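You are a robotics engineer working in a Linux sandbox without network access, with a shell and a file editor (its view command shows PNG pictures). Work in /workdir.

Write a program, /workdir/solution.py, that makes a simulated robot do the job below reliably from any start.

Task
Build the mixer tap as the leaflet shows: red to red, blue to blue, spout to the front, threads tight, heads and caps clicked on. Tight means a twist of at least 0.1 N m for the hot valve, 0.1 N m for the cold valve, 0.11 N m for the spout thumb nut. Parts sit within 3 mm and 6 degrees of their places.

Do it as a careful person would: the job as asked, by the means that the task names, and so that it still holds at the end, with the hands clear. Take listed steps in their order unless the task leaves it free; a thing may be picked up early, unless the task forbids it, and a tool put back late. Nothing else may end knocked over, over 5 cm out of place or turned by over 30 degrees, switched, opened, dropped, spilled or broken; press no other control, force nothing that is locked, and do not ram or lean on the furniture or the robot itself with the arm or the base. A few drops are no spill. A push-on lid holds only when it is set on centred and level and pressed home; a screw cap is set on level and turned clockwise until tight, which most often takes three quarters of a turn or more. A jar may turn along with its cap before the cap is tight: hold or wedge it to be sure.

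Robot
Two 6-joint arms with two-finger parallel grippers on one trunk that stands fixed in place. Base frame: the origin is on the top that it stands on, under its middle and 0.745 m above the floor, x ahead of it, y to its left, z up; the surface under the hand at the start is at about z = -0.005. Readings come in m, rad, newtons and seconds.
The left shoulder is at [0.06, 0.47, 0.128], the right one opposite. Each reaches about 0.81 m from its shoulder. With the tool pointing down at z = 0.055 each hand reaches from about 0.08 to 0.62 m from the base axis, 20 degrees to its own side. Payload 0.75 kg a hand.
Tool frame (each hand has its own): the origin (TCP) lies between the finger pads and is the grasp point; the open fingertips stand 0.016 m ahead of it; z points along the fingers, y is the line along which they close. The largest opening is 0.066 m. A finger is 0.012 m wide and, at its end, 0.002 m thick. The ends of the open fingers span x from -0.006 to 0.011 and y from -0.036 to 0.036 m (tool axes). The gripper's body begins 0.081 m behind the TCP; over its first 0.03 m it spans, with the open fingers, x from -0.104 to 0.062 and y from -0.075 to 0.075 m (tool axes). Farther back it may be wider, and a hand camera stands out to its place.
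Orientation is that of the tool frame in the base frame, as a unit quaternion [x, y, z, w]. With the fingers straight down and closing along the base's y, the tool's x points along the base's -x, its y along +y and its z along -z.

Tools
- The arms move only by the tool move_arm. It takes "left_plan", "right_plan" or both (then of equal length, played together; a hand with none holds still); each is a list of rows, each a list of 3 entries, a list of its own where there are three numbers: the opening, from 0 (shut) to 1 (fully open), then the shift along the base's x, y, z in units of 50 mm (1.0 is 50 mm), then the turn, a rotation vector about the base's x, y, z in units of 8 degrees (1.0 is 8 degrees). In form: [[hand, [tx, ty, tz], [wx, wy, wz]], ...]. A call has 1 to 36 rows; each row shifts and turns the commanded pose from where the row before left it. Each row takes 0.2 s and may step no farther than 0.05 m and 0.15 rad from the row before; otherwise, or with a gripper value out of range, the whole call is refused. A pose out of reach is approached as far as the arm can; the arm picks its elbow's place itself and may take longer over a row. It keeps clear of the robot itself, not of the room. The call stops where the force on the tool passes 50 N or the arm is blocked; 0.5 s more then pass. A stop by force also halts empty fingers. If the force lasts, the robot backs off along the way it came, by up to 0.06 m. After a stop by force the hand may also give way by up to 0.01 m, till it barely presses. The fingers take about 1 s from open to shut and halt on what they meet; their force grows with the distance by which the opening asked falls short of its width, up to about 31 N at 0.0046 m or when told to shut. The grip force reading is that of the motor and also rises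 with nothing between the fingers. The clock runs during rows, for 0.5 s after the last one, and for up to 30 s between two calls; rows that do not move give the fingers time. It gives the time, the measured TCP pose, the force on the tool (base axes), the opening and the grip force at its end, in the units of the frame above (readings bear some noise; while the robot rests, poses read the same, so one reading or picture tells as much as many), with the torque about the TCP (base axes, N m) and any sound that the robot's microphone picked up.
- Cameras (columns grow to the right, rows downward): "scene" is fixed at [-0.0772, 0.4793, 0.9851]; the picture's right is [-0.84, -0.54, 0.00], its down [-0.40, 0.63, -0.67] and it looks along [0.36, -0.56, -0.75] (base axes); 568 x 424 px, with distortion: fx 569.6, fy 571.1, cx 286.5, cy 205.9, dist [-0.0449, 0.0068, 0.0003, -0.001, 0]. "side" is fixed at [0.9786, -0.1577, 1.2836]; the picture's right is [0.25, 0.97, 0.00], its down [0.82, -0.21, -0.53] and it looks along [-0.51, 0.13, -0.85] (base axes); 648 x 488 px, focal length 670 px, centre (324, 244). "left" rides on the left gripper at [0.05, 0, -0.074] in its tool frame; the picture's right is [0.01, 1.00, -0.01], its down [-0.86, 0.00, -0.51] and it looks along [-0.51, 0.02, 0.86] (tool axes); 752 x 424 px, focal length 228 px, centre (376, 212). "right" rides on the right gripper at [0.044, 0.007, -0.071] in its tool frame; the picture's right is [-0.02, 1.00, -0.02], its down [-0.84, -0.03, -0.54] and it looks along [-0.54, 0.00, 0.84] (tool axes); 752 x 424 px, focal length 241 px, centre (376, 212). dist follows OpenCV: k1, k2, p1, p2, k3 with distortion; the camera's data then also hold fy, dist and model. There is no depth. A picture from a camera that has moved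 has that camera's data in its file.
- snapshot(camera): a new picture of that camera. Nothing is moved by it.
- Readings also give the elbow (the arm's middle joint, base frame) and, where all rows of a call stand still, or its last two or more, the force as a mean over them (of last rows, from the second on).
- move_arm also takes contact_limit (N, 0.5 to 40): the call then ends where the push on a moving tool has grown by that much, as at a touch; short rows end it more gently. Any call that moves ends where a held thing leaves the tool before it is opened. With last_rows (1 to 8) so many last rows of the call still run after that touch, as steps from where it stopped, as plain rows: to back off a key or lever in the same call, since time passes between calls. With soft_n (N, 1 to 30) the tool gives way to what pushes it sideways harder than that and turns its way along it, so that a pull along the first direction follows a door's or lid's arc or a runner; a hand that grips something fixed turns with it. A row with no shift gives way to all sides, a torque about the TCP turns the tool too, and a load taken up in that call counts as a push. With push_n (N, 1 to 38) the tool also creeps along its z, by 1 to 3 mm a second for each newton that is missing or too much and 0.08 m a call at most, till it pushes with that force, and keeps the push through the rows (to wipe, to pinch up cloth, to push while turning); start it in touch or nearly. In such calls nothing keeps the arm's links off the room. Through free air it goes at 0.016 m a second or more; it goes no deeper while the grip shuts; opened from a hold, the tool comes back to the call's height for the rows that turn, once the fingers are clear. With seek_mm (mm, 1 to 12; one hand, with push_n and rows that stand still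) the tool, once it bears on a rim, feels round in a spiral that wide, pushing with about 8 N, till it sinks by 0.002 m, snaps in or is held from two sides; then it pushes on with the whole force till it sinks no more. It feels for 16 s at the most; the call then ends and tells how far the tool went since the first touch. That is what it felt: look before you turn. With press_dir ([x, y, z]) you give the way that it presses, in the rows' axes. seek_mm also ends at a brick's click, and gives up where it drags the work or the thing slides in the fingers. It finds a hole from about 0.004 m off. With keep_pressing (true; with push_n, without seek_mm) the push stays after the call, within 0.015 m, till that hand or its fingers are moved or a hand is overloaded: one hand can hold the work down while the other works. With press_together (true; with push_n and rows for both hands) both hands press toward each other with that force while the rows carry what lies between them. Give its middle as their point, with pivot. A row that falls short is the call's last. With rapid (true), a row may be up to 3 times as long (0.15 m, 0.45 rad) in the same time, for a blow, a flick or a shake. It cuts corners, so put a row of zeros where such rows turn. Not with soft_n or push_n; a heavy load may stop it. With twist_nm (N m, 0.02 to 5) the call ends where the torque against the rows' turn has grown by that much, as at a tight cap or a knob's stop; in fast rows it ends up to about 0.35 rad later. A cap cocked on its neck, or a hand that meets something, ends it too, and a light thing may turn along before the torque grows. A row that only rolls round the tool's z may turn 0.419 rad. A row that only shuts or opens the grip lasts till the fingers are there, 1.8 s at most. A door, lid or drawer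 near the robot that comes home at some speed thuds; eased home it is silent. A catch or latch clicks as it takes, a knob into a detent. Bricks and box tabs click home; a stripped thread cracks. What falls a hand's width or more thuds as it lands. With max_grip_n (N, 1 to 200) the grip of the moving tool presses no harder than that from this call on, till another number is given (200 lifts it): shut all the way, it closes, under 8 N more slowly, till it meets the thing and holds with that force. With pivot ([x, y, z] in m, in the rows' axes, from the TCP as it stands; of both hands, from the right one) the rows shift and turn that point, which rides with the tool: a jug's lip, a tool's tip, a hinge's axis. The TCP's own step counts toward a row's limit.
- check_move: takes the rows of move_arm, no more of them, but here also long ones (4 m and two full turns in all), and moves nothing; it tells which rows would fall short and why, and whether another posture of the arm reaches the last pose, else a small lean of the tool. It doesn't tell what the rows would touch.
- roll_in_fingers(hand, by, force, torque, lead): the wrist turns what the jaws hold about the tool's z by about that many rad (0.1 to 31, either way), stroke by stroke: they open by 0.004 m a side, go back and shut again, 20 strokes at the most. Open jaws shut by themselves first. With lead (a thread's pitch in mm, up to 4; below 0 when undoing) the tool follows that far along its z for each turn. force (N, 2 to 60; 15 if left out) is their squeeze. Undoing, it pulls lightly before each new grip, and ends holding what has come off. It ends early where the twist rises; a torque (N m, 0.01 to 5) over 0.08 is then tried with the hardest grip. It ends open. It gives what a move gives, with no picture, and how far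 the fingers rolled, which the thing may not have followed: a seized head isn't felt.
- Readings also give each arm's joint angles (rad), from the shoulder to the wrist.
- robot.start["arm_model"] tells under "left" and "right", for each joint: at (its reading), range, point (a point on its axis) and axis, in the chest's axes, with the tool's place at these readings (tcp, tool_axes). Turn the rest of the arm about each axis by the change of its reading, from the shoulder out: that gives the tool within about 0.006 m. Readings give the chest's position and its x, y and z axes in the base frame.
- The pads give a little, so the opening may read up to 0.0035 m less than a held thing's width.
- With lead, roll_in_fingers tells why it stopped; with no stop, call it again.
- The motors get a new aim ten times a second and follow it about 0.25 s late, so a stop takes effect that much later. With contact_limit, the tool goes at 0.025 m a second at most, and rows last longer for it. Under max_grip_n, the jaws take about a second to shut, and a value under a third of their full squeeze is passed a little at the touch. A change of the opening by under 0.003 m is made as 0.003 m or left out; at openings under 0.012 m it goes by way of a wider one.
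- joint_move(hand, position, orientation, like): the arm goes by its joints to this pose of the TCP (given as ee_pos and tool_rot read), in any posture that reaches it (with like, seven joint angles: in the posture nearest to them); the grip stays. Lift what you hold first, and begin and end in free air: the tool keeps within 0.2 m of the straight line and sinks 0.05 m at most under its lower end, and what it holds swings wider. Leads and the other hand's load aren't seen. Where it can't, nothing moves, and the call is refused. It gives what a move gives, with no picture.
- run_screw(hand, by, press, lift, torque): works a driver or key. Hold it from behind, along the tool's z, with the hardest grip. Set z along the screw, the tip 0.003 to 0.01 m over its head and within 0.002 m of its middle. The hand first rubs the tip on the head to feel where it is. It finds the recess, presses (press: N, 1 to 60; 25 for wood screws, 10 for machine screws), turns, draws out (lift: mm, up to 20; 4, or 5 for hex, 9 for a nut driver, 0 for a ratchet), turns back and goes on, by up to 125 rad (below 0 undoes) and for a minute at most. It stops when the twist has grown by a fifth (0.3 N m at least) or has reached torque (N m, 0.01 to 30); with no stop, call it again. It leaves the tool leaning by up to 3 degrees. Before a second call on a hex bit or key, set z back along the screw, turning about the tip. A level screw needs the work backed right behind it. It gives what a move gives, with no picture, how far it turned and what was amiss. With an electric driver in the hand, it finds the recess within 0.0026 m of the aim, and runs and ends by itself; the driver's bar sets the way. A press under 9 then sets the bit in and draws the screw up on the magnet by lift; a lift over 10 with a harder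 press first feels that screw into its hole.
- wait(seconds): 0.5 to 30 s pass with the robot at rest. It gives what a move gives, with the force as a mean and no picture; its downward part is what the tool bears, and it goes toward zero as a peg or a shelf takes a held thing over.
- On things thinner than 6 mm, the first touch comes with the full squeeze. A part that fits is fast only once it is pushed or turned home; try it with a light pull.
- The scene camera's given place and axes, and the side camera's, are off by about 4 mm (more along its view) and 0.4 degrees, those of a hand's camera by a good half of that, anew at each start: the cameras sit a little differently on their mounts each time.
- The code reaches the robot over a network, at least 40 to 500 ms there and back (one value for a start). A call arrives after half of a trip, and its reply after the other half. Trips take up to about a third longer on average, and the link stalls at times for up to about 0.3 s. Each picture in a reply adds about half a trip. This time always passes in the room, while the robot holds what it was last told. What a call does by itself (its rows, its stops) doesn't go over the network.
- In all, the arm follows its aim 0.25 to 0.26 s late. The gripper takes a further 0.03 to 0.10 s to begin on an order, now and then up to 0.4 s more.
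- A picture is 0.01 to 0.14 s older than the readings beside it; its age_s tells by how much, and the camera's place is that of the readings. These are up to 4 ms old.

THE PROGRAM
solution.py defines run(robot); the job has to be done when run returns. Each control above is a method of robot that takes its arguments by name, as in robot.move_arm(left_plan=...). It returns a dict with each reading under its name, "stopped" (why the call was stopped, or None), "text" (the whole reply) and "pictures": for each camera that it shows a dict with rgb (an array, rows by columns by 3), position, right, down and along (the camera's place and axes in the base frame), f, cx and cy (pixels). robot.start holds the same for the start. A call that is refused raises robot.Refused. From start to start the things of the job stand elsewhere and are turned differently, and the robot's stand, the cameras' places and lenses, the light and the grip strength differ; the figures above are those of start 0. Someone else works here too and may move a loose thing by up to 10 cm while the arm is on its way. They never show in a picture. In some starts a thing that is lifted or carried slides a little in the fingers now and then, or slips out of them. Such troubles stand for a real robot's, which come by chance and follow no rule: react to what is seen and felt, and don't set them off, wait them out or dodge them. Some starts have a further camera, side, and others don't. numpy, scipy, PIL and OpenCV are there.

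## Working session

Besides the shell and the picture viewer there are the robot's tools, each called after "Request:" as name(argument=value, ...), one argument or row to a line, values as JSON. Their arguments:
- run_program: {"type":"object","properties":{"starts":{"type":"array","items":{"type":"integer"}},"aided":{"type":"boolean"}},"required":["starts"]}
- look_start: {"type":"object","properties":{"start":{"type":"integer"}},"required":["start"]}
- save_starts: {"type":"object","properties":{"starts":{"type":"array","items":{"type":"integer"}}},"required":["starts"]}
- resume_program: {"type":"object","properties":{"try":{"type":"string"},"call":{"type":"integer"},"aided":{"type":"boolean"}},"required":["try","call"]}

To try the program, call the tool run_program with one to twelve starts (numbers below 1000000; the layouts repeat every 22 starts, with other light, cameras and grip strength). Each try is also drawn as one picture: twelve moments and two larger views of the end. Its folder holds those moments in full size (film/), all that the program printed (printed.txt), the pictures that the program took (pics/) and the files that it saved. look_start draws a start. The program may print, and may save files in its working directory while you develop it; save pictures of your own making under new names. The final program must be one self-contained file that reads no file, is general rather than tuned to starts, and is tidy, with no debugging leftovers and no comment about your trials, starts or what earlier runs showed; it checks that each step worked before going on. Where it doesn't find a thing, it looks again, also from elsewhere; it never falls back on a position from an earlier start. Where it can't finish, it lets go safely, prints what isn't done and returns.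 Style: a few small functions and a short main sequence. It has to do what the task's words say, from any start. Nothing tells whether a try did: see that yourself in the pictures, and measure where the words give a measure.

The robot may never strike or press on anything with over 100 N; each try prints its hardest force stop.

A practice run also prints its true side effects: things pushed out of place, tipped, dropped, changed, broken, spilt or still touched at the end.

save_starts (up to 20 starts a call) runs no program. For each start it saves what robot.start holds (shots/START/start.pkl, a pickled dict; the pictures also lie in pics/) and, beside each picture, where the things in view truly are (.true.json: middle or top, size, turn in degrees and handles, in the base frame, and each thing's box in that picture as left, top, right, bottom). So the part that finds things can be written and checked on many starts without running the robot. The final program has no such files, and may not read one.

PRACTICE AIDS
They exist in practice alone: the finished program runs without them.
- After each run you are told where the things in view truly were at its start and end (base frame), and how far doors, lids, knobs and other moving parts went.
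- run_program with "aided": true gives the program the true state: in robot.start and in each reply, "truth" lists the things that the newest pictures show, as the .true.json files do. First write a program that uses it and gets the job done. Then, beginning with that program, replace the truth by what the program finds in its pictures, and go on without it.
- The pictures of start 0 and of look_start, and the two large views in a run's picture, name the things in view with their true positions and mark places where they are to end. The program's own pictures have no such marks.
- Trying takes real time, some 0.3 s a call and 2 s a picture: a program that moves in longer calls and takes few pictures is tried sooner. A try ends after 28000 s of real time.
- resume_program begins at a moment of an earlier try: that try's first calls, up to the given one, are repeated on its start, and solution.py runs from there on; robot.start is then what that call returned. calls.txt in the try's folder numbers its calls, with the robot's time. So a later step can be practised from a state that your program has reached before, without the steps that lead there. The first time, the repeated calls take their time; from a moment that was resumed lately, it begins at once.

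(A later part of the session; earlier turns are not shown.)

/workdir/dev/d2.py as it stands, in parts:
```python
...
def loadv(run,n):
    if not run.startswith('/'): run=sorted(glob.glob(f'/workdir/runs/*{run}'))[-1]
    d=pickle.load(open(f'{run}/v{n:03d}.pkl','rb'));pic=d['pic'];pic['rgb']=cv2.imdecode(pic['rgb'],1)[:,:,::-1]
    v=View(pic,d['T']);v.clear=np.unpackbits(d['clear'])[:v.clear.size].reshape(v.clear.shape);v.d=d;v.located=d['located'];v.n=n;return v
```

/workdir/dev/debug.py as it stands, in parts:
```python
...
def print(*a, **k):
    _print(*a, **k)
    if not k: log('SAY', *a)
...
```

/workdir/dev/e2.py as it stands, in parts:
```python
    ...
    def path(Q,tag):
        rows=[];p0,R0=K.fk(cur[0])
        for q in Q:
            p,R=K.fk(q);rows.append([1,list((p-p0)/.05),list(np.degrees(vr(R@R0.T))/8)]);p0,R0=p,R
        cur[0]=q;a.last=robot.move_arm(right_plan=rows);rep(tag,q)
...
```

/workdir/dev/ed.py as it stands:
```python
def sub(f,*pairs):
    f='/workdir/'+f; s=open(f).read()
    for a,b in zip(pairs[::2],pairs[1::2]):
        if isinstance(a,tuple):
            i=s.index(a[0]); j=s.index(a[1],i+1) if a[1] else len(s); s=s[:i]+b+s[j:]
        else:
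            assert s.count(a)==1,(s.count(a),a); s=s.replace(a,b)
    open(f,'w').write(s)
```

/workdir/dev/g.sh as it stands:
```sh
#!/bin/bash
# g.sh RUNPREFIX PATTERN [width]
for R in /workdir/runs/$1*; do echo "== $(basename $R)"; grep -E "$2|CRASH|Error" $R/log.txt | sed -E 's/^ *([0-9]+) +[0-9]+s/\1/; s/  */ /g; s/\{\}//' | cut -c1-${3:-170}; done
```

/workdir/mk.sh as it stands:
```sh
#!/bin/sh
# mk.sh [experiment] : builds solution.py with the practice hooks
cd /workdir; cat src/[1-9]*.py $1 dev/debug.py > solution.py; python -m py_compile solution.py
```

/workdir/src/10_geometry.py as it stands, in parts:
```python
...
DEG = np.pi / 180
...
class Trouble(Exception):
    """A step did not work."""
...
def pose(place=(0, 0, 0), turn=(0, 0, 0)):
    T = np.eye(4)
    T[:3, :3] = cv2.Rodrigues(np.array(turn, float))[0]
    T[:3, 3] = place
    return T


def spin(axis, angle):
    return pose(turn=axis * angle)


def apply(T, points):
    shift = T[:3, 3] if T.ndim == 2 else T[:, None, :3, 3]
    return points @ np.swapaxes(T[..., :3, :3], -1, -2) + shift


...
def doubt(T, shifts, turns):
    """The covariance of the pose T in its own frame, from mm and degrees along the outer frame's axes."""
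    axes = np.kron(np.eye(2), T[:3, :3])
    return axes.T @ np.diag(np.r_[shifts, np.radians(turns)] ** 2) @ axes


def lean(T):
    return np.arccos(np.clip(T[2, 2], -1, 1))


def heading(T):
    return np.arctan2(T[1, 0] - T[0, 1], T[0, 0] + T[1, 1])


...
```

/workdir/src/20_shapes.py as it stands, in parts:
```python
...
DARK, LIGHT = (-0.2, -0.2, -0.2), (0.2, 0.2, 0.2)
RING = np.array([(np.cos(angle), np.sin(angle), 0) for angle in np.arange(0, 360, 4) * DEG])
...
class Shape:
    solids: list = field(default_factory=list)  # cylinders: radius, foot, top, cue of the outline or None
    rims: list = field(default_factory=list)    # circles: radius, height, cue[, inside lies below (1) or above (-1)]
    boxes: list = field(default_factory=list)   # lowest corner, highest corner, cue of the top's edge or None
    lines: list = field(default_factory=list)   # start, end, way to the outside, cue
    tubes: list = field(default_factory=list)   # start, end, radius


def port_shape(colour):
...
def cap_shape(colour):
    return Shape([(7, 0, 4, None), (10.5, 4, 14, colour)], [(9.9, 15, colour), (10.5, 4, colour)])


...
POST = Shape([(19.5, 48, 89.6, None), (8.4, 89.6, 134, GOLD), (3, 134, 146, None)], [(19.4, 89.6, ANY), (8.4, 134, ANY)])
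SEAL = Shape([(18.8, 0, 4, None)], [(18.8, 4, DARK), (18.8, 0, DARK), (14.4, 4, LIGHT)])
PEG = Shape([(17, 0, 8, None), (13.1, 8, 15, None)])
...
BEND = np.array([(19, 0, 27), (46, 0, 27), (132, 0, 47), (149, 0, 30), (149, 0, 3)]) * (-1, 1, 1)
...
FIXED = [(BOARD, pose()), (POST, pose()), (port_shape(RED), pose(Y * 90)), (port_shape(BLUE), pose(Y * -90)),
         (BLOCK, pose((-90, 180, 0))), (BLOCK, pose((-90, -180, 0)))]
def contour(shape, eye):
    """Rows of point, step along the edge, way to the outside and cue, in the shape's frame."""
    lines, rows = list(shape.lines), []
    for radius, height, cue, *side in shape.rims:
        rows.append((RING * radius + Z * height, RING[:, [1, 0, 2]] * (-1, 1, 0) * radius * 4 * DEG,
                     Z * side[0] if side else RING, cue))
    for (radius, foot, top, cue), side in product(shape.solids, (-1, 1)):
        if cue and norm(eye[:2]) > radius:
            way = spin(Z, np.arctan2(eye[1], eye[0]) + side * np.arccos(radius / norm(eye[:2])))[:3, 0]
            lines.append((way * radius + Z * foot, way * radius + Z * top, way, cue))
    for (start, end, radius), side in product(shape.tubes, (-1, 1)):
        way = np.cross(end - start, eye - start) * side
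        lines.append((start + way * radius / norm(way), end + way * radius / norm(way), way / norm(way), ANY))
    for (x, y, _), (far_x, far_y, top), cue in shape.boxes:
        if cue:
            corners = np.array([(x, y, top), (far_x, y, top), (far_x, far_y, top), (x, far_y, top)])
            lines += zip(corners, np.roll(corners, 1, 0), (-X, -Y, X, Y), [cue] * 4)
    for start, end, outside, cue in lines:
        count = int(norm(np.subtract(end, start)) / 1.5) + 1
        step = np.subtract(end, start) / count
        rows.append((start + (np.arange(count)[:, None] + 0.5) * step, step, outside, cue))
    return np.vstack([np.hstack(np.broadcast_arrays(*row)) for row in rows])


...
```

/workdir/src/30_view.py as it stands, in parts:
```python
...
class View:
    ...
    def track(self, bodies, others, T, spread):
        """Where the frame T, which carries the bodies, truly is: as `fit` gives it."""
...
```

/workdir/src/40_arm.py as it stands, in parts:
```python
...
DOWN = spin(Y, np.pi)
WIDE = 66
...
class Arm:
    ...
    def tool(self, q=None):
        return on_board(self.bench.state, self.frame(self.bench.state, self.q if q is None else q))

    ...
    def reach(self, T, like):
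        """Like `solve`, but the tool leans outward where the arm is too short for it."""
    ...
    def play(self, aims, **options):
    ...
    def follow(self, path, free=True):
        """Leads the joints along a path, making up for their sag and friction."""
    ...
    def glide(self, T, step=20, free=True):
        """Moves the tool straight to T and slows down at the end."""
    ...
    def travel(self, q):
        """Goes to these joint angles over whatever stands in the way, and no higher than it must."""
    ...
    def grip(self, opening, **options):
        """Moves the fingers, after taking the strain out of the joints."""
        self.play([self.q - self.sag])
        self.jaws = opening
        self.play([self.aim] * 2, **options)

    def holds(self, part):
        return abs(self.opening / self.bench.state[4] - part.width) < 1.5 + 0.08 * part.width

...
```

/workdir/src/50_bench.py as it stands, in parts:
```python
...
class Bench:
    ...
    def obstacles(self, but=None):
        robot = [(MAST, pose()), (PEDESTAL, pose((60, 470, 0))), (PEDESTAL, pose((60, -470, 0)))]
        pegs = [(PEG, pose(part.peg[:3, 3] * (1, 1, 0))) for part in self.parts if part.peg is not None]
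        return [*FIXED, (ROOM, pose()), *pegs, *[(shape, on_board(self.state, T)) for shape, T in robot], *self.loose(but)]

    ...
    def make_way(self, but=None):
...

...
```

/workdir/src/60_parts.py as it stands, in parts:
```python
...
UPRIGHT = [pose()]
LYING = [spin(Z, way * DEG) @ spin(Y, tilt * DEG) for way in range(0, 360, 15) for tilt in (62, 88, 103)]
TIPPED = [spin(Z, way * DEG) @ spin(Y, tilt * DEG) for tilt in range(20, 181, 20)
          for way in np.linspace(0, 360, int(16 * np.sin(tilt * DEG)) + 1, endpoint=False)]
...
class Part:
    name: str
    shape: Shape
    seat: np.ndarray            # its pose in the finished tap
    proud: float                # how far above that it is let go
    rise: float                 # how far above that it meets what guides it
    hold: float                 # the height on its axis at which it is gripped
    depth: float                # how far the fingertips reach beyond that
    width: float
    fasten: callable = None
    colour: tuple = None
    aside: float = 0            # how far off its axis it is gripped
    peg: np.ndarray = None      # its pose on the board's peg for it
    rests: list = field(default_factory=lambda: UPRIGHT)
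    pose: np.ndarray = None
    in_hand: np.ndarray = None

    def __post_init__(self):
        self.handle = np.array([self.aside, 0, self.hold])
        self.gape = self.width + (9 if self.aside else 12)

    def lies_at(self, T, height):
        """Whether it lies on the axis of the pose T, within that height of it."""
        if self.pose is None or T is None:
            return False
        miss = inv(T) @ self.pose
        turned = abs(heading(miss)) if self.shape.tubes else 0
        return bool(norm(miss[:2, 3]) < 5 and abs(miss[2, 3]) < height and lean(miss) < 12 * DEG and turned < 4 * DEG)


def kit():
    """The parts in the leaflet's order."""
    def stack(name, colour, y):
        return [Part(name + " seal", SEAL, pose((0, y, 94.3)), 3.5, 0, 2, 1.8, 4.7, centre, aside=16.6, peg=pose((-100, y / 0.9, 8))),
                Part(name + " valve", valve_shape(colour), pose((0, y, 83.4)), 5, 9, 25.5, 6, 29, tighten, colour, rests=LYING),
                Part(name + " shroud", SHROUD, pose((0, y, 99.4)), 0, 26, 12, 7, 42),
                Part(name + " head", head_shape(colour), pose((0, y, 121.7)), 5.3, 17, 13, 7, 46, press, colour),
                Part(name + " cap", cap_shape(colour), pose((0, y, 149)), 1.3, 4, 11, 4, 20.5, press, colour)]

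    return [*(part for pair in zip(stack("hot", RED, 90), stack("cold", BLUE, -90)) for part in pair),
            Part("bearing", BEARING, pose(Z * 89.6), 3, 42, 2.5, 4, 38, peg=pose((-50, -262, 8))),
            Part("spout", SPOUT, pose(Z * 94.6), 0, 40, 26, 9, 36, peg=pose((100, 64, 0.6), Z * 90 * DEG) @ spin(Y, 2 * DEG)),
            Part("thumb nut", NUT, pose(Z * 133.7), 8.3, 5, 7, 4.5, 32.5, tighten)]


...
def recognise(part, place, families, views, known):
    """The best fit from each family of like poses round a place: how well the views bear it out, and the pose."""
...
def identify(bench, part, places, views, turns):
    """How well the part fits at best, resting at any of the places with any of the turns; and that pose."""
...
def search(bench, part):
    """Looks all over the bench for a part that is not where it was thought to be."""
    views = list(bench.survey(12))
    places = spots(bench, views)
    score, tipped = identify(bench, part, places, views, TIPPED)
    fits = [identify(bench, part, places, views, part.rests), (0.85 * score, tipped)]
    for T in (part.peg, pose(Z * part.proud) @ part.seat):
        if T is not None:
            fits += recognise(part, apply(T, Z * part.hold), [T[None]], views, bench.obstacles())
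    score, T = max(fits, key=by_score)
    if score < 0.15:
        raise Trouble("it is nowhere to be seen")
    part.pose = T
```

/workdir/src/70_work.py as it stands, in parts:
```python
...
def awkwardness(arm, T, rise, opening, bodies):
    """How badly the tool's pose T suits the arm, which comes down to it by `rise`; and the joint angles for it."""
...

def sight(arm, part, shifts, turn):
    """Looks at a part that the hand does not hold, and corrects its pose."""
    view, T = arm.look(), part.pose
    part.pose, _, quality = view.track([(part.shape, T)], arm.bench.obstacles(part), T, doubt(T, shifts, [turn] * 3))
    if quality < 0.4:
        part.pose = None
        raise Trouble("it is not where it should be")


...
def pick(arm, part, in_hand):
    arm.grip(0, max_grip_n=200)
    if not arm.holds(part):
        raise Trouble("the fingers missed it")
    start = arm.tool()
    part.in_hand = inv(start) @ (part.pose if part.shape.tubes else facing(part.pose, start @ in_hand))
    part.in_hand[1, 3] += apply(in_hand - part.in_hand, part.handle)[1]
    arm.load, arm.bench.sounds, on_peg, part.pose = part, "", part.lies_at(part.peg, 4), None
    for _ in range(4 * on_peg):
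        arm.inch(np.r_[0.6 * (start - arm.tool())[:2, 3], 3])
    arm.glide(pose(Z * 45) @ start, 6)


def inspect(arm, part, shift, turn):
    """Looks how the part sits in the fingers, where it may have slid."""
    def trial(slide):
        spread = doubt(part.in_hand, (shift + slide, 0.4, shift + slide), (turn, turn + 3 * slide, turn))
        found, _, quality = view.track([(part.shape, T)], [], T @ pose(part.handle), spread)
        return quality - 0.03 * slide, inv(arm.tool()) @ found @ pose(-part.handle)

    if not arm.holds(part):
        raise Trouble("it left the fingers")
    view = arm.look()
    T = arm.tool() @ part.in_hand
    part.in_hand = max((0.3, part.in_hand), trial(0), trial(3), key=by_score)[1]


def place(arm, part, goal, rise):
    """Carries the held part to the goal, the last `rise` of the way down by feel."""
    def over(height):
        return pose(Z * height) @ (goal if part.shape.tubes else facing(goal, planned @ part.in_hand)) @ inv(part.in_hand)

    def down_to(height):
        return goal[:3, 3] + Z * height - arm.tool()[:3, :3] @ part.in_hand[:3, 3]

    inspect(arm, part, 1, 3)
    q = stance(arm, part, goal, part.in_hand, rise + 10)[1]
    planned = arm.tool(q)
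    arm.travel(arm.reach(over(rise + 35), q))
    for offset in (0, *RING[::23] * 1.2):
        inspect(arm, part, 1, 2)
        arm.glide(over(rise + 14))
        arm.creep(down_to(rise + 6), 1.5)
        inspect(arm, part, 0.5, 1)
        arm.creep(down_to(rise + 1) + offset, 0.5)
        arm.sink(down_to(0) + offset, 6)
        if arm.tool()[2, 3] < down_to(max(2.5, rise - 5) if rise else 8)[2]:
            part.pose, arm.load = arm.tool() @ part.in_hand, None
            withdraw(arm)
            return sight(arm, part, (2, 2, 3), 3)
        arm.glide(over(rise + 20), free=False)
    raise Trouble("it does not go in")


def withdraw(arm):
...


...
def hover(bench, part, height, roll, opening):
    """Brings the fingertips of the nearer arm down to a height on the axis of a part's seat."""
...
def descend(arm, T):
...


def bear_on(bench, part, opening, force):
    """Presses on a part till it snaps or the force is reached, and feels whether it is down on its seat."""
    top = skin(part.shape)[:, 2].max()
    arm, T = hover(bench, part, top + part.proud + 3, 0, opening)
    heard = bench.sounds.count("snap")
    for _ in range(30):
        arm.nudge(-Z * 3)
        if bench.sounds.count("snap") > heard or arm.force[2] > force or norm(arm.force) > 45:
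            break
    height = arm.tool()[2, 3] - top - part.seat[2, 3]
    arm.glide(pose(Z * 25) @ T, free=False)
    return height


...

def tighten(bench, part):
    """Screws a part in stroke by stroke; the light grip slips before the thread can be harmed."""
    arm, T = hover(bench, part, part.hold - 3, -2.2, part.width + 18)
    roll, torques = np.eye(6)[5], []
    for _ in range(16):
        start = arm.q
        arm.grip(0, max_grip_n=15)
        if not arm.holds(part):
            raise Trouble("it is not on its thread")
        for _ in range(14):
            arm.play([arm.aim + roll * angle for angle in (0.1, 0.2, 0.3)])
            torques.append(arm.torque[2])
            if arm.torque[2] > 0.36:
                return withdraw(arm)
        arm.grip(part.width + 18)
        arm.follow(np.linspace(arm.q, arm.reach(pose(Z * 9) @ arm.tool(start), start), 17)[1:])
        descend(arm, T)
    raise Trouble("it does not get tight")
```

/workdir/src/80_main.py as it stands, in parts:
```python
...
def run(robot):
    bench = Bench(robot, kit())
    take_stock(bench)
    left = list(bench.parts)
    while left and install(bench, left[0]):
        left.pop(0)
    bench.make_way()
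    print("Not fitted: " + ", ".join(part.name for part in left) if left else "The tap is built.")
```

View /workdir/v/a.png

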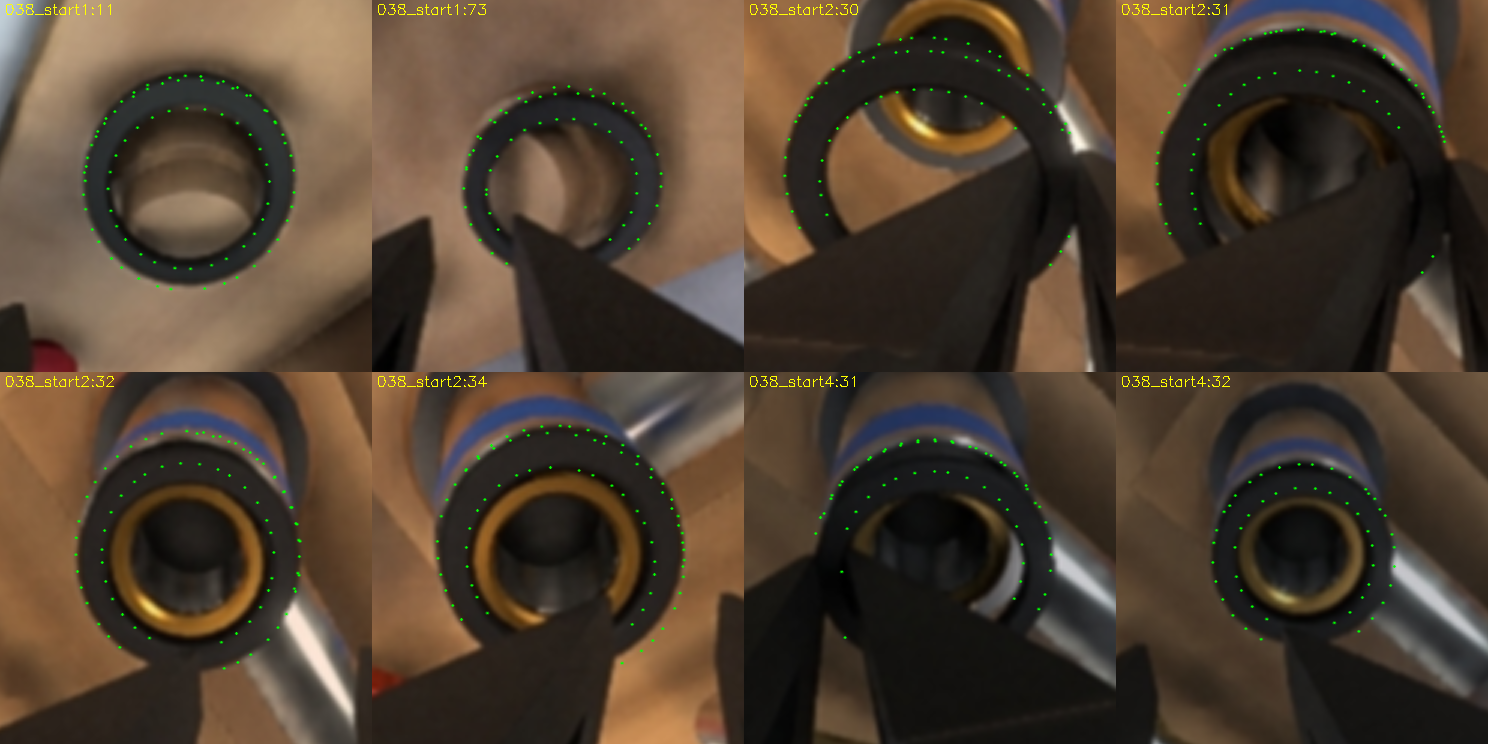

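```bash
cd /workdir && cat > /tmp/e.py <<'EOF'
import sys; sys.path.insert(0,'/workdir/dev')
from ed import sub
sub('src/20_shapes.py',
'''    tubes: list = field(default_factory=list)   # start, end, radius
''','''    tubes: list = field(default_factory=list)   # start, end, radius
    arcs: list = field(default_factory=list)    # radius, height, cue, the half toward the eye (1) or away from it (-1)
''',
'[(18.8, 4, DARK), (18.8, 0, DARK), (14.4, 4, LIGHT)])','arcs=[(18.6, 0, DARK, 1), (18.6, 4, DARK, -1), (14.2, 4, LIGHT, 1)])',
'''        rows.append((RING * radius + Z * height, RING[:, [1, 0, 2]] * (-1, 1, 0) * radius * 4 * DEG,
                     Z * side[0] if side else RING, cue))
''','''        rows.append((RING * radius + Z * height, np.cross(Z, RING) * radius * 4 * DEG, Z * side[0] if side else RING, cue))
    for radius, height, cue, half in shape.arcs:
        arc = RING[(RING @ eye - radius) * half > 0]
        rows.append((arc * radius + Z * height, np.cross(Z, arc) * radius * 4 * DEG, arc, cue))
''',
'''    return Shape([(7, 0, 4, None), (10.5, 4, 14, colour)], [(9.9, 15, colour), (10.5, 4, colour)])''',
'''    return Shape([(7, 0, 4.5, None), (10.4, 4.5, 15.3, colour)], arcs=[(9.9, 15.3, colour, -1), (10.4, 4.5, colour, 1)])''')
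sub('src/60_parts.py',
'    in_hand: np.ndarray = None\n','    in_hand: np.ndarray = None\n    misses: int = 0\n',
'''        turned = abs(heading(miss)) if self.shape.tubes else 0
''','',' and turned < 4 * DEG','',
'pose(Z * 133.7), 8.3, 5, 7, 4.5, 32.5','pose(Z * 134.6), 7.5, 5, 8.5, 5.5, 32.5',
'''LYING = [''','''LEANING = [spin(Z, way * DEG) @ pose((-7.5, 0, 2), -Y * 33 * DEG) for way in range(0, 360, 20)]
LYING = [''',
'''    score, tipped = identify(bench, part, places, views, TIPPED)
''','''    score, tipped = identify(bench, part, places, views, TIPPED if part.hold > 3 else LEANING[::2])
''',
'''    for T in (part.peg, pose(Z * part.proud) @ part.seat):
        if T is not None:
            fits += recognise(part, apply(T, Z * part.hold), [T[None]], views, bench.obstacles())
''','''    for T, turns in ((part.peg, UPRIGHT + LEANING * bool(part.aside)), (pose(Z * part.proud) @ part.seat, UPRIGHT)):
        if T is not None:
            fits += recognise(part, apply(T, Z * (part.hold + 9)), (T @ turns)[:, None], views, bench.obstacles())
''')
sub('src/70_work.py',
'''doubt(T, shifts, [turn] * 3))
    if quality < 0.4:
        part.pose = None
''','''doubt(T, shifts, np.ones(3) * turns))
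    if quality < 0.42 - 0.07 * part.misses:
        part.pose, part.misses = None, part.misses + 1
''','def sight(arm, part, shifts, turn):','def sight(arm, part, shifts, turns):',
'def inspect(arm, part, shift, turn):','def inspect(arm, part, shift, turn, slides=(0, 3)):',
'trial(0), trial(3), key','*map(trial, slides), key','inspect(arm, part, 0.5, 1)','inspect(arm, part, 0.5, 1, [0])',
'arm, T = hover(bench, part, top + part.proud + 3, 0, opening)','arm, T = hover(bench, part, top + part.proud + 2, 0, opening)',
('def tighten(',None),'''def tighten(bench, part):
    """Screws a part in stroke by stroke, till two strokes running end at twice the twist that counts as tight."""
    def turn(angle):
        arm.play([arm.aim + np.eye(6)[5] * angle * share / 3 for share in (1, 2, 3)])
        torques.append(arm.torque[2])
        return arm.torque[2] - np.median(torques)

    arm, T = hover(bench, part, part.hold - 3, -2.5, part.width + 18)
    torques, tight = [], 0
    for _ in range(6):
        turn(0.06)  # with open fingers, this reads the wrist's own friction
    for _ in range(18):
        start = arm.q
        arm.grip(0, max_grip_n=22)
        if not arm.holds(part):
            raise Trouble("it is not on its thread")
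        tight = tight + 1 if any(turn(0.12 if tight else 0.28) > 0.22 for _ in range(15)) else 0
        arm.grip(part.width + 18)
        arm.follow(np.linspace(arm.q, arm.reach(pose(Z * 9) @ arm.tool(start), start), 17)[1:])
        if tight == 2:
            withdraw(arm)
            if bear_on(bench, part, 0, 18) > 2.8:
                raise Trouble("it jams above its seat")
            return
        descend(arm, T @ spin(Z, 0.36))
    raise Trouble("it does not get tight")


def swivel(bench, part):
    """Looks which way the spout points, and leads it to the front by its tube."""
    tube = pose(BEND[1:3].mean(0) - Z * 7)
    _, q, arm, T = min(((*awkwardness(arm, T, 50, 40, bench.obstacles(part)), arm, T) for arm in bench.arms
                        for T in (tube @ DOWN, tube @ spin(X, np.pi))), key=by_score)
    bench.make_way(arm)
    for _ in range(4):
        arm.jaws = WIDE
        arm.travel(arm.reach(pose((20, 0, 70)) @ T, q))
        sight(arm, part, (0.5, 0.5, 1), (1, 1, 15))
        angle, part.pose = heading(part.pose), part.seat @ spin(Z, heading(part.pose))
        if abs(angle) < 3 * DEG:
            return
        descend(arm, spin(Z, angle) @ T)
        arm.grip(18)
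        for share in np.linspace(0.75, 0, 4):
            arm.glide(spin(Z, angle * share) @ T, free=False)
        withdraw(arm)
        part.pose = part.seat
    raise Trouble("it does not point to the front")


''')
sub('src/60_parts.py','0, 40, 26, 9, 36, peg=','0, 40, 26, 9, 36, swivel, peg=')
sub('src/80_main.py','left = list(bench.parts)','left = [*bench.parts, bench.parts[-2]]  # the nut may drag the spout along')
EOF
python /tmp/e.py; ./mk.sh; cd dev; cat > t11.py <<'EOF'
from d2 import *
K=kit()
for run,n,i in (('038_start1',11,0),('038_start1',73,1),('038_start2',30,1),('038_start2',32,1),('038_start4',32,1),('034_start5',104,9),('034_start5',107,9),('034_start5',111,9)):
    v=loadv(run,n);T=v.d['poses'][i]
    F,_,q=v.track([(K[i].shape,T)],FIXED,T,doubt(T,(2,2,2),(3,3,3)));print(run,n,'%.2f'%q,F[:3,3],lean(F)/DEG)
EOF
python t11.py
```

```text
038_start1 11 0.96 [-104.6   108.57   10.78] 33.86022884857939
038_start1 73 0.41 [-105.23 -106.74   10.95] 35.85207601276946
038_start2 30 0.80 [ -1.04 -90.57 133.38] 1.253778435627866
038_start2 32 0.55 [ -0.36 -89.58  97.67] 15.87144523719226
038_start4 32 0.79 [  0.55 -89.63  97.73] 15.551299820618025
034_start5 104 0.79 [-100.09  -33.03    1.08] 0.30531449102132424
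034_start5 107 0.77 [ -0.85 -90.63 159.21] 0.41362681254483064
034_start5 111 0.73 [ -0.4  -90.5  151.05] 0.7623591380519185
```

```bash
cd /workdir && cat > /tmp/e.py <<'EOF'
import sys; sys.path.insert(0,'/workdir/dev')
from ed import sub
sub('src/20_shapes.py','(7, 0, 4.5, None), (10.4, 4.5, 15.3, colour)], arcs=[(9.9, 15.3, colour, -1), (10.4, 4.5, colour, 1)]','(7, 0, 5.5, None), (10.4, 5.5, 15.6, colour)], arcs=[(9.9, 16, colour, -1), (10.4, 5.7, colour, 1)]')
sub('src/60_parts.py','pose((0, y, 149))','pose((0, y, 148.7))')
sub('src/70_work.py','''    arm.load, arm.bench.sounds, on_peg, part.pose = part, "", part.lies_at(part.peg, 4), None
''','''    on_peg = part.lies_at(part.peg, 4)
    arm.load, arm.bench.sounds, part.pose, part.misses = part, "", None, 0
''')
EOF
python /tmp/e.py; ./mk.sh; (for i in $(seq 1 100); do free -m | awk '/Mem/{printf "%s ",$3}'; sleep 30; done > /tmp/mem.txt &) 
```

```text
(no output)
```

Request:
run_program(
  starts=[1,9,10,12,14,15],
  aided=true,
)

```text
start 1: the program ran to its end; ended at 275 s after 208 calls; force stops 0; side effects: none; picture: runs/039_start1/film.png
truly, at the start (base frame, m): valve seal middle [0.095, 0.063, 0.013], turned 101.0 degrees; valve shroud middle [0.197, 0.138, 0.014], turned -42.0 degrees; valve seal middle [0.101, -0.141, 0.013], turned -89.0 degrees; valve shroud middle [0.181, -0.205, 0.014], turned -106.0 degrees; spout bearing middle [0.156, -0.302, 0.014], turned 94.0 degrees; swivel spout middle [0.301, -0.038, 0.034], turned 2.0 degrees; hot valve middle [0.125, 0.257, 0.016], turned 110.0 degrees; hot tap head middle [0.272, 0.123, 0.019], turned 130.0 degrees; hot index cap middle [0.095, -0.02, 0.011], turned -120.0 degrees; cold valve middle [0.313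, -0.352, 0.007], turned -47.0 degrees; cold tap head middle [0.273, -0.237, 0.019], turned 99.0 degrees; cold index cap middle [0.099, -0.071, 0.011], turned -60.0 degrees; spout thumb nut middle [0.099, -0.321, 0.012], turned 27.0 degrees
truly, at the end (base frame, m): valve seal middle [0.095, 0.063, 0.013], turned 103.0 degrees; valve shroud middle [0.197, 0.138, 0.014], turned -42.0 degrees; valve seal middle [0.101, -0.141, 0.013], turned -89.0 degrees; valve shroud middle [0.181, -0.206, 0.014], turned -106.0 degrees; spout bearing middle [0.156, -0.302, 0.014], turned 94.0 degrees; swivel spout middle [0.301, -0.038, 0.034], turned 2.0 degrees; hot valve middle [0.125, 0.257, 0.016], turned 109.0 degrees; hot tap head middle [0.272, 0.122, 0.019], turned 130.0 degrees; hot index cap middle [0.095, -0.021, 0.011], turned -120.0 degrees; cold valve middle [0.313, -0.352, 0.007], turned -47.0 degrees; cold tap head middle [0.273, -0.237, 0.019], turned 99.0 degrees; cold index cap middle [0.099, -0.071, 0.011], turned -60.0 degrees; spout thumb nut middle [0.1, -0.322, 0.012], turned 27.0 degrees
hot seal: the fingers missed it
hot seal: the fingers missed it
hot seal: the fingers missed it
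hot seal: the fingers missed it
hot seal: the fingers missed it
hot seal: the fingers missed it
hot seal: the fingers missed it
hot seal: the fingers missed it
Not fitted: hot seal, cold seal, hot valve, cold valve, hot shroud, cold shroud, hot head, cold head, hot cap, cold cap, bearing, spout, thumb nut, spout

start 9: the program ran to its end; ended at 2176 s after 1503 calls; force stops 0; side effects: none; picture: runs/039_start9/film.png
truly, at the start (base frame, m): valve seal middle [0.24, 0.044, 0.018], turned 86.0 degrees; valve shroud middle [0.34, 0.131, 0.019], turned 130.0 degrees; valve seal middle [0.238, -0.145, 0.018], turned 95.0 degrees; valve shroud middle [0.311, -0.224, 0.019], turned -101.0 degrees; spout bearing middle [0.285, -0.299, 0.019], turned 109.0 degrees; swivel spout middle [0.428, -0.057, 0.038], turned -1.0 degrees; hot valve middle [0.193, 0.12, 0.013], turned -121.0 degrees; hot tap head middle [0.422, -0.233, 0.024], turned -19.0 degrees; hot index cap middle [0.231, -0.027, 0.016], turned 151.0 degrees; cold valve middle [0.342, -0.286, 0.021], turned 125.0 degrees; cold tap head middle [0.424, 0.085, 0.024], turned 21.0 degrees; cold index cap middle [0.237, -0.061, 0.016], turned 115.0 degrees; spout thumb nut middle [0.255, -0.373, 0.006], turned -142.0 degrees; mixer body middle [0.334, -0.051, 0.08], turned -90.0 degrees; mixer tap board middle [0.334, -0.051, 0.019], turned -90.0 degrees
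truly, at the end (base frame, m): valve seal middle [0.333, 0.033, 0.1], turned 37.0 degrees; valve shroud middle [0.332, 0.034, 0.113], turned 129.0 degrees; valve seal middle [0.33, -0.136, 0.1], turned 74.0 degrees; valve shroud middle [0.329, -0.137, 0.113], turned -100.0 degrees; spout bearing middle [0.332, -0.052, 0.096], turned 139.0 degrees; swivel spout middle [0.265, -0.049, 0.127], turned -92.0 degrees; hot valve middle [0.332, 0.034, 0.116], turned -83.0 degrees; hot tap head middle [0.332, 0.034, 0.139], turned -153.0 degrees; hot index cap middle [0.332, 0.034, 0.157], turned 166.0 degrees; cold valve middle [0.33, -0.137, 0.116], turned -142.0 degrees; cold tap head middle [0.33, -0.137, 0.139], turned 98.0 degrees; cold index cap middle [0.33, -0.137, 0.157], turned 70.0 degrees; spout thumb nut middle [0.331, -0.052, 0.144], turned -126.0 degrees
cold seal: the fingers missed it
cold seal: it left the fingers
cold head: it is not where it should be
cold head: it is not where it should be
The tap is built.

start 10: the program ran to its end; ended at 2258 s after 1571 calls; force stops 0; side effects: none; picture: runs/039_start10/film.png
truly, at the start (base frame, m): valve seal middle [0.186, 0.03, 0.015], turned 100.0 degrees; valve shroud middle [0.304, 0.156, 0.016], turned 100.0 degrees; valve seal middle [0.196, -0.175, 0.015], turned -94.0 degrees; valve shroud middle [0.316, -0.219, 0.016], turned 127.0 degrees; spout bearing middle [0.255, -0.338, 0.016], turned -95.0 degrees; swivel spout middle [0.396, -0.068, 0.036], turned 3.0 degrees; hot valve middle [0.207, 0.162, 0.02], turned -35.0 degrees; hot tap head middle [0.36, 0.122, 0.021], turned -29.0 degrees; hot index cap middle [0.188, -0.052, 0.013], turned 104.0 degrees; cold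 valve middle [0.172, -0.244, 0.02], turned -111.0 degrees; cold tap head middle [0.387, -0.261, 0.021], turned -77.0 degrees; cold index cap middle [0.194, -0.112, 0.013], turned -157.0 degrees; spout thumb nut middle [0.334, -0.37, 0.014], turned 2.0 degrees; mixer body middle [0.293, -0.067, 0.082], turned -87.0 degrees; mixer tap board middle [0.293, -0.067, 0.016], turned -87.0 degrees
truly, at the end (base frame, m): valve seal middle [0.286, 0.029, 0.103], turned 62.0 degrees; valve shroud middle [0.286, 0.029, 0.118], turned 102.0 degrees; valve seal middle [0.294, -0.155, 0.103], turned -67.0 degrees; valve shroud middle [0.294, -0.156, 0.118], turned -113.0 degrees; spout bearing middle [0.291, -0.063, 0.099], turned -67.0 degrees; swivel spout middle [0.219, -0.062, 0.133], turned -91.0 degrees; hot valve middle [0.286, 0.029, 0.121], turned 64.0 degrees; hot tap head middle [0.286, 0.029, 0.146], turned -44.0 degrees; hot index cap middle [0.286, 0.029, 0.165], turned 135.0 degrees; cold valve middle [0.294, -0.155, 0.121], turned -88.0 degrees; cold tap head middle [0.294, -0.155, 0.146], turned -62.0 degrees; cold index cap middle [0.294, -0.155, 0.165], turned -175.0 degrees; spout thumb nut middle [0.29, -0.063, 0.152], turned 29.0 degrees
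cold valve: it is not where it should be
The tap is built.

start 12: the program ran to its end; ended at 465 s after 398 calls; force stops 0; side effects: none; picture: runs/039_start12/film.png
truly, at the start (base frame, m): valve seal middle [0.268, 0.025, 0.022], turned 76.0 degrees; valve shroud middle [0.456, -0.247, 0.023], turned 105.0 degrees; valve seal middle [0.26, -0.18, 0.022], turned -107.0 degrees; valve shroud middle [0.365, -0.269, 0.023], turned -112.0 degrees; spout bearing middle [0.305, -0.348, 0.022], turned 96.0 degrees; swivel spout middle [0.469, -0.091, 0.043], turned -2.0 degrees; hot valve middle [0.322, 0.136, 0.024], turned -32.0 degrees; hot tap head middle [0.379, 0.081, 0.028], turned 126.0 degrees; hot index cap middle [0.265, -0.045, 0.019], turned 170.0 degrees; cold valve middle [0.17, -0.332, 0.012], turned -177.0 degrees; cold tap head middle [0.453, 0.057, 0.028], turned -98.0 degrees; cold index cap middle [0.255, -0.098, 0.019], turned -1.0 degrees; spout thumb nut middle [0.303, -0.225, 0.021], turned -81.0 degrees; mixer body middle [0.366, -0.082, 0.088], turned -92.0 degrees; mixer tap board middle [0.366, -0.082, 0.023], turned -92.0 degrees; pizza tray middle [0.271, 0.474, -0.12], turned -95.0 degrees
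truly, at the end (base frame, m): valve seal middle [0.373, 0.011, 0.11], turned -64.0 degrees; valve shroud middle [0.46, -0.246, 0.023], turned 105.0 degrees; valve seal middle [0.269, -0.186, 0.023], turned -104.0 degrees; valve shroud middle [0.368, -0.269, 0.023], turned -112.0 degrees; spout bearing middle [0.308, -0.347, 0.022], turned 96.0 degrees; swivel spout middle [0.471, -0.09, 0.043], turned -2.0 degrees; hot valve middle [0.324, 0.136, 0.024], turned -33.0 degrees; hot tap head middle [0.381, 0.082, 0.028], turned 127.0 degrees; hot index cap middle [0.268, -0.045, 0.019], turned 170.0 degrees; cold valve middle [0.17, -0.332, 0.012], turned -177.0 degrees; cold tap head middle [0.455, 0.058, 0.028], turned -98.0 degrees; cold index cap middle [0.258, -0.098, 0.019], turned -1.0 degrees; spout thumb nut middle [0.306, -0.225, 0.021], turned -81.0 degrees; pizza tray middle [0.271, 0.474, -0.12], turned -95.0 degrees
hot seal: it is not down on the port
cold seal: the fingers missed it
cold seal: the fingers missed it
cold seal: the fingers missed it
cold seal: the fingers missed it
cold seal: the fingers missed it
cold seal: the fingers missed it
cold seal: the fingers missed it
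cold seal: the fingers missed it
Not fitted: cold seal, hot valve, cold valve, hot shroud, cold shroud, hot head, cold head, hot cap, cold cap, bearing, spout, thumb nut, spout

start 14: the program ran to its end; ended at 487 s after 369 calls; force stops 0; side effects: none; picture: runs/039_start14/film.png
truly, at the start (base frame, m): valve seal middle [0.22, 0.04, 0.014], turned 109.0 degrees; valve shroud middle [0.384, 0.158, 0.015], turned 168.0 degrees; valve seal middle [0.243, -0.163, 0.014], turned 108.0 degrees; valve shroud middle [0.331, -0.252, 0.015], turned 158.0 degrees; spout bearing middle [0.314, -0.322, 0.014], turned 85.0 degrees; swivel spout middle [0.436, -0.042, 0.035], turned 7.0 degrees; hot valve middle [0.248, 0.191, 0.016], turned -64.0 degrees; hot tap head middle [0.34, 0.105, 0.02], turned 21.0 degrees; hot index cap middle [0.232, -0.038, 0.011], turned -102.0 degrees; cold valve middle [0.166, -0.275, 0.004], turned -107.0 degrees; cold tap head middle [0.441, -0.225, 0.02], turned -152.0 degrees; cold index cap middle [0.236, -0.113, 0.011], turned -70.0 degrees; spout thumb nut middle [0.248, -0.321, 0.013], turned 111.0 degrees; mixer body middle [0.334, -0.049, 0.08], turned -83.0 degrees
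truly, at the end (base frame, m): valve seal middle [0.323, 0.042, 0.102], turned 65.0 degrees; valve shroud middle [0.384, 0.158, 0.015], turned 168.0 degrees; valve seal middle [0.245, -0.168, 0.016], turned 96.0 degrees; valve shroud middle [0.331, -0.252, 0.015], turned 158.0 degrees; spout bearing middle [0.315, -0.322, 0.014], turned 85.0 degrees; swivel spout middle [0.436, -0.042, 0.035], turned 7.0 degrees; hot valve middle [0.248, 0.19, 0.016], turned -65.0 degrees; hot tap head middle [0.34, 0.105, 0.02], turned 21.0 degrees; hot index cap middle [0.232, -0.038, 0.011], turned -102.0 degrees; cold valve middle [0.166, -0.275, 0.004], turned -107.0 degrees; cold tap head middle [0.441, -0.225, 0.02], turned -152.0 degrees; cold index cap middle [0.236, -0.113, 0.011], turned -70.0 degrees; spout thumb nut middle [0.248, -0.321, 0.013], turned 111.0 degrees
hot seal: it is not where it should be
cold seal: it is not where it should be
cold seal: the fingers missed it
cold seal: the fingers missed it
cold seal: the fingers missed it
cold seal: the fingers missed it
cold seal: the fingers missed it
cold seal: the fingers missed it
cold seal: the fingers missed it
Not fitted: cold seal, hot valve, cold valve, hot shroud, cold shroud, hot head, cold head, hot cap, cold cap, bearing, spout, thumb nut, spout

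start 15: the program ran to its end; ended at 2730 s after 1901 calls; force stops 0; side effects: none; picture: runs/039_start15/film.png
truly, at the start (base frame, m): valve seal middle [0.115, 0.074, 0.016], turned -121.0 degrees; valve shroud middle [0.288, 0.117, 0.017], turned 80.0 degrees; valve seal middle [0.096, -0.115, 0.016], turned -108.0 degrees; valve shroud middle [0.209, -0.254, 0.017], turned -168.0 degrees; spout bearing middle [0.128, -0.274, 0.016], turned 68.0 degrees; swivel spout middle [0.296, -0.045, 0.036], turned -6.0 degrees; hot valve middle [0.22, 0.238, 0.018], turned 96.0 degrees; hot tap head middle [0.282, -0.212, 0.022], turned 37.0 degrees; hot index cap middle [0.11, 0.02, 0.014], turned 179.0 degrees; cold valve middle [0.037, -0.222, 0.01], turned 128.0 degrees; cold tap head middle [0.255, 0.168, 0.022], turned -98.0 degrees; cold index cap middle [0.13, -0.019, 0.014], turned -127.0 degrees; spout thumb nut middle [0.259, -0.322, 0.015], turned -144.0 degrees; mixer tap leaflet middle [0.446, -0.099, 0.128], turned -96.0 degrees; mixer body middle [0.201, -0.03, 0.078], turned -96.0 degrees
truly, at the end (base frame, m): valve seal middle [0.241, 0.068, 0.098], turned 119.0 degrees; valve shroud middle [0.241, 0.068, 0.112], turned 36.0 degrees; valve seal middle [0.224, -0.102, 0.098], turned -173.0 degrees; valve shroud middle [0.224, -0.102, 0.112], turned -154.0 degrees; spout bearing middle [0.233, -0.018, 0.094], turned 56.0 degrees; swivel spout middle [0.212, 0.047, 0.126], turned -163.0 degrees; hot valve middle [0.241, 0.068, 0.114], turned -20.0 degrees; hot tap head middle [0.241, 0.068, 0.138], turned -66.0 degrees; hot index cap middle [0.241, 0.068, 0.155], turned -118.0 degrees; cold valve middle [0.224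, -0.103, 0.114], turned 131.0 degrees; cold tap head middle [0.224, -0.103, 0.138], turned 82.0 degrees; cold index cap middle [0.224, -0.103, 0.155], turned 173.0 degrees; spout thumb nut middle [0.232, -0.017, 0.143], turned 12.0 degrees
hot seal: the fingers missed it
hot seal: the fingers missed it
hot seal: it is not where it should be
hot cap: the fingers missed it
hot cap: the fingers missed it
thumb nut: it is not on its thread
thumb nut: it is not where it should be
thumb nut: it is not where it should be
spout: it is not where it should be
spout: no hand can get at it
spout: it is not where it should be
spout: the fingers missed it
spout: the fingers missed it
spout: the fingers missed it
spout: the fingers missed it
spout: the fingers missed it
Not fitted: spout
```

```bash
cd /workdir && dev/g.sh 039 "SAY|FAILED|FOUND|thud|crack|pop|END" 110; cut -c1-200 /tmp/mem.txt
```

```text
== 039_start1
75 SAY hot seal: the fingers missed it
92 SAY hot seal: the fingers missed it
110 SAY hot seal: the fingers missed it
128 SAY hot seal: the fingers missed it
150 SAY hot seal: the fingers missed it
167 SAY hot seal: the fingers missed it
186 SAY hot seal: the fingers missed it
204 SAY hot seal: the fingers missed it
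204 FAILED hot seal
208 SAY Not fitted: hot seal, cold seal, hot valve, cold valve, hot shroud, cold shroud, hot head, cold head, 
208 END real 236 s, cpu 26 s
== 039_start10
477 SAY cold valve: it is not where it should be
512 FOUND cold valve [-156.3 -107.0 0.1 lean 67.4 to 65]
1571 SAY The tap is built.
1571 END real 3099 s, cpu 76 s
== 039_start12
138 SAY hot seal: it is not down on the port
230 SAY cold seal: the fingers missed it
247 SAY cold seal: the fingers missed it
264 SAY cold seal: the fingers missed it
282 SAY cold seal: the fingers missed it
299 SAY cold seal: the fingers missed it
355 SAY cold seal: the fingers missed it
376 SAY cold seal: the fingers missed it
393 SAY cold seal: the fingers missed it
393 FAILED cold seal
398 SAY Not fitted: cold seal, hot valve, cold valve, hot shroud, cold shroud, hot head, cold head, hot cap, c
398 END real 536 s, cpu 34 s
== 039_start14
57 SAY hot seal: it is not where it should be
91 FOUND hot seal [-99.8 104.6 9.9 lean 32.1 to 84]
200 SAY cold seal: it is not where it should be
236 FOUND cold seal [-100.6 -107.5 10.5 lean 31.9 to -91]
250 SAY cold seal: the fingers missed it
267 SAY cold seal: the fingers missed it
289 SAY cold seal: the fingers missed it
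308 SAY cold seal: the fingers missed it
327 SAY cold seal: the fingers missed it
347 SAY cold seal: the fingers missed it
366 SAY cold seal: the fingers missed it
366 FAILED cold seal
369 SAY Not fitted: cold seal, hot valve, cold valve, hot shroud, cold shroud, hot head, cold head, hot cap, c
369 END real 480 s, cpu 50 s
== 039_start15
73 SAY hot seal: the fingers missed it
96 SAY hot seal: the fingers missed it
108 SAY hot seal: it is not where it should be
143 FOUND hot seal [-105.6 103.7 10.1 lean 32.4 to 147]
996 SAY hot cap: the fingers missed it
1015 SAY hot cap: the fingers missed it
1502 SAY thumb nut: it is not on its thread
1508 SAY thumb nut: it is not where it should be
1544 FOUND thumb nut [-178.8 136.9 -1.3 lean 40.0 to -131]
1549 SAY thumb nut: it is not where it should be
1588 FOUND thumb nut [0.5 0.5 135.5 lean 1.1 to -58]
1685 SAY spout: it is not where it should be
1723 FOUND spout [-108.6 -378.9 3.4 lean 61.4 to -83]
1723 SAY spout: no hand can get at it
1762 FOUND spout [384.9 -298.8 29.5 lean 142.5 to 176]
1768 SAY spout: it is not where it should be
1805 FOUND spout [151.5 -60.8 2.6 lean 6.4 to -68]
1817 SAY spout: the fingers missed it
1839 SAY spout: the fingers missed it
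1857 SAY spout: the fingers missed it
1874 SAY spout: the fingers missed it
1893 SAY spout: the fingers missed it
1893 FAILED spout
1896 SAY Not fitted: spout
1896 END real 3453 s, cpu 246 s
== 039_start9
188 SAY cold seal: the fingers missed it
210 SAY cold seal: it left the fingers
246 FOUND cold seal [-56.2 -144.0 1.6 lean 0.2 to 158]
877 SAY cold head: it is not where it should be
913 FOUND cold head [60.1 112.6 34.5 lean 151.4 to 92]
920 SAY cold head: it is not where it should be
954 FOUND cold head [59.4 119.1 1.3 lean 1.3 to 94]
1503 SAY The tap is built.
1503 END real 2758 s, cpu 96 s
323 602 1940 2685 1929 1955 2118 1946 1938 1678 1665 1665 1668 1684 1682 1671 1669 1428 1417 1154 1136 1138 1138 1139 1140 1139 1139 1140 1144 1133 1137 1138 1141 1137 1140 1144 1134 1137 1127 1130 11
```

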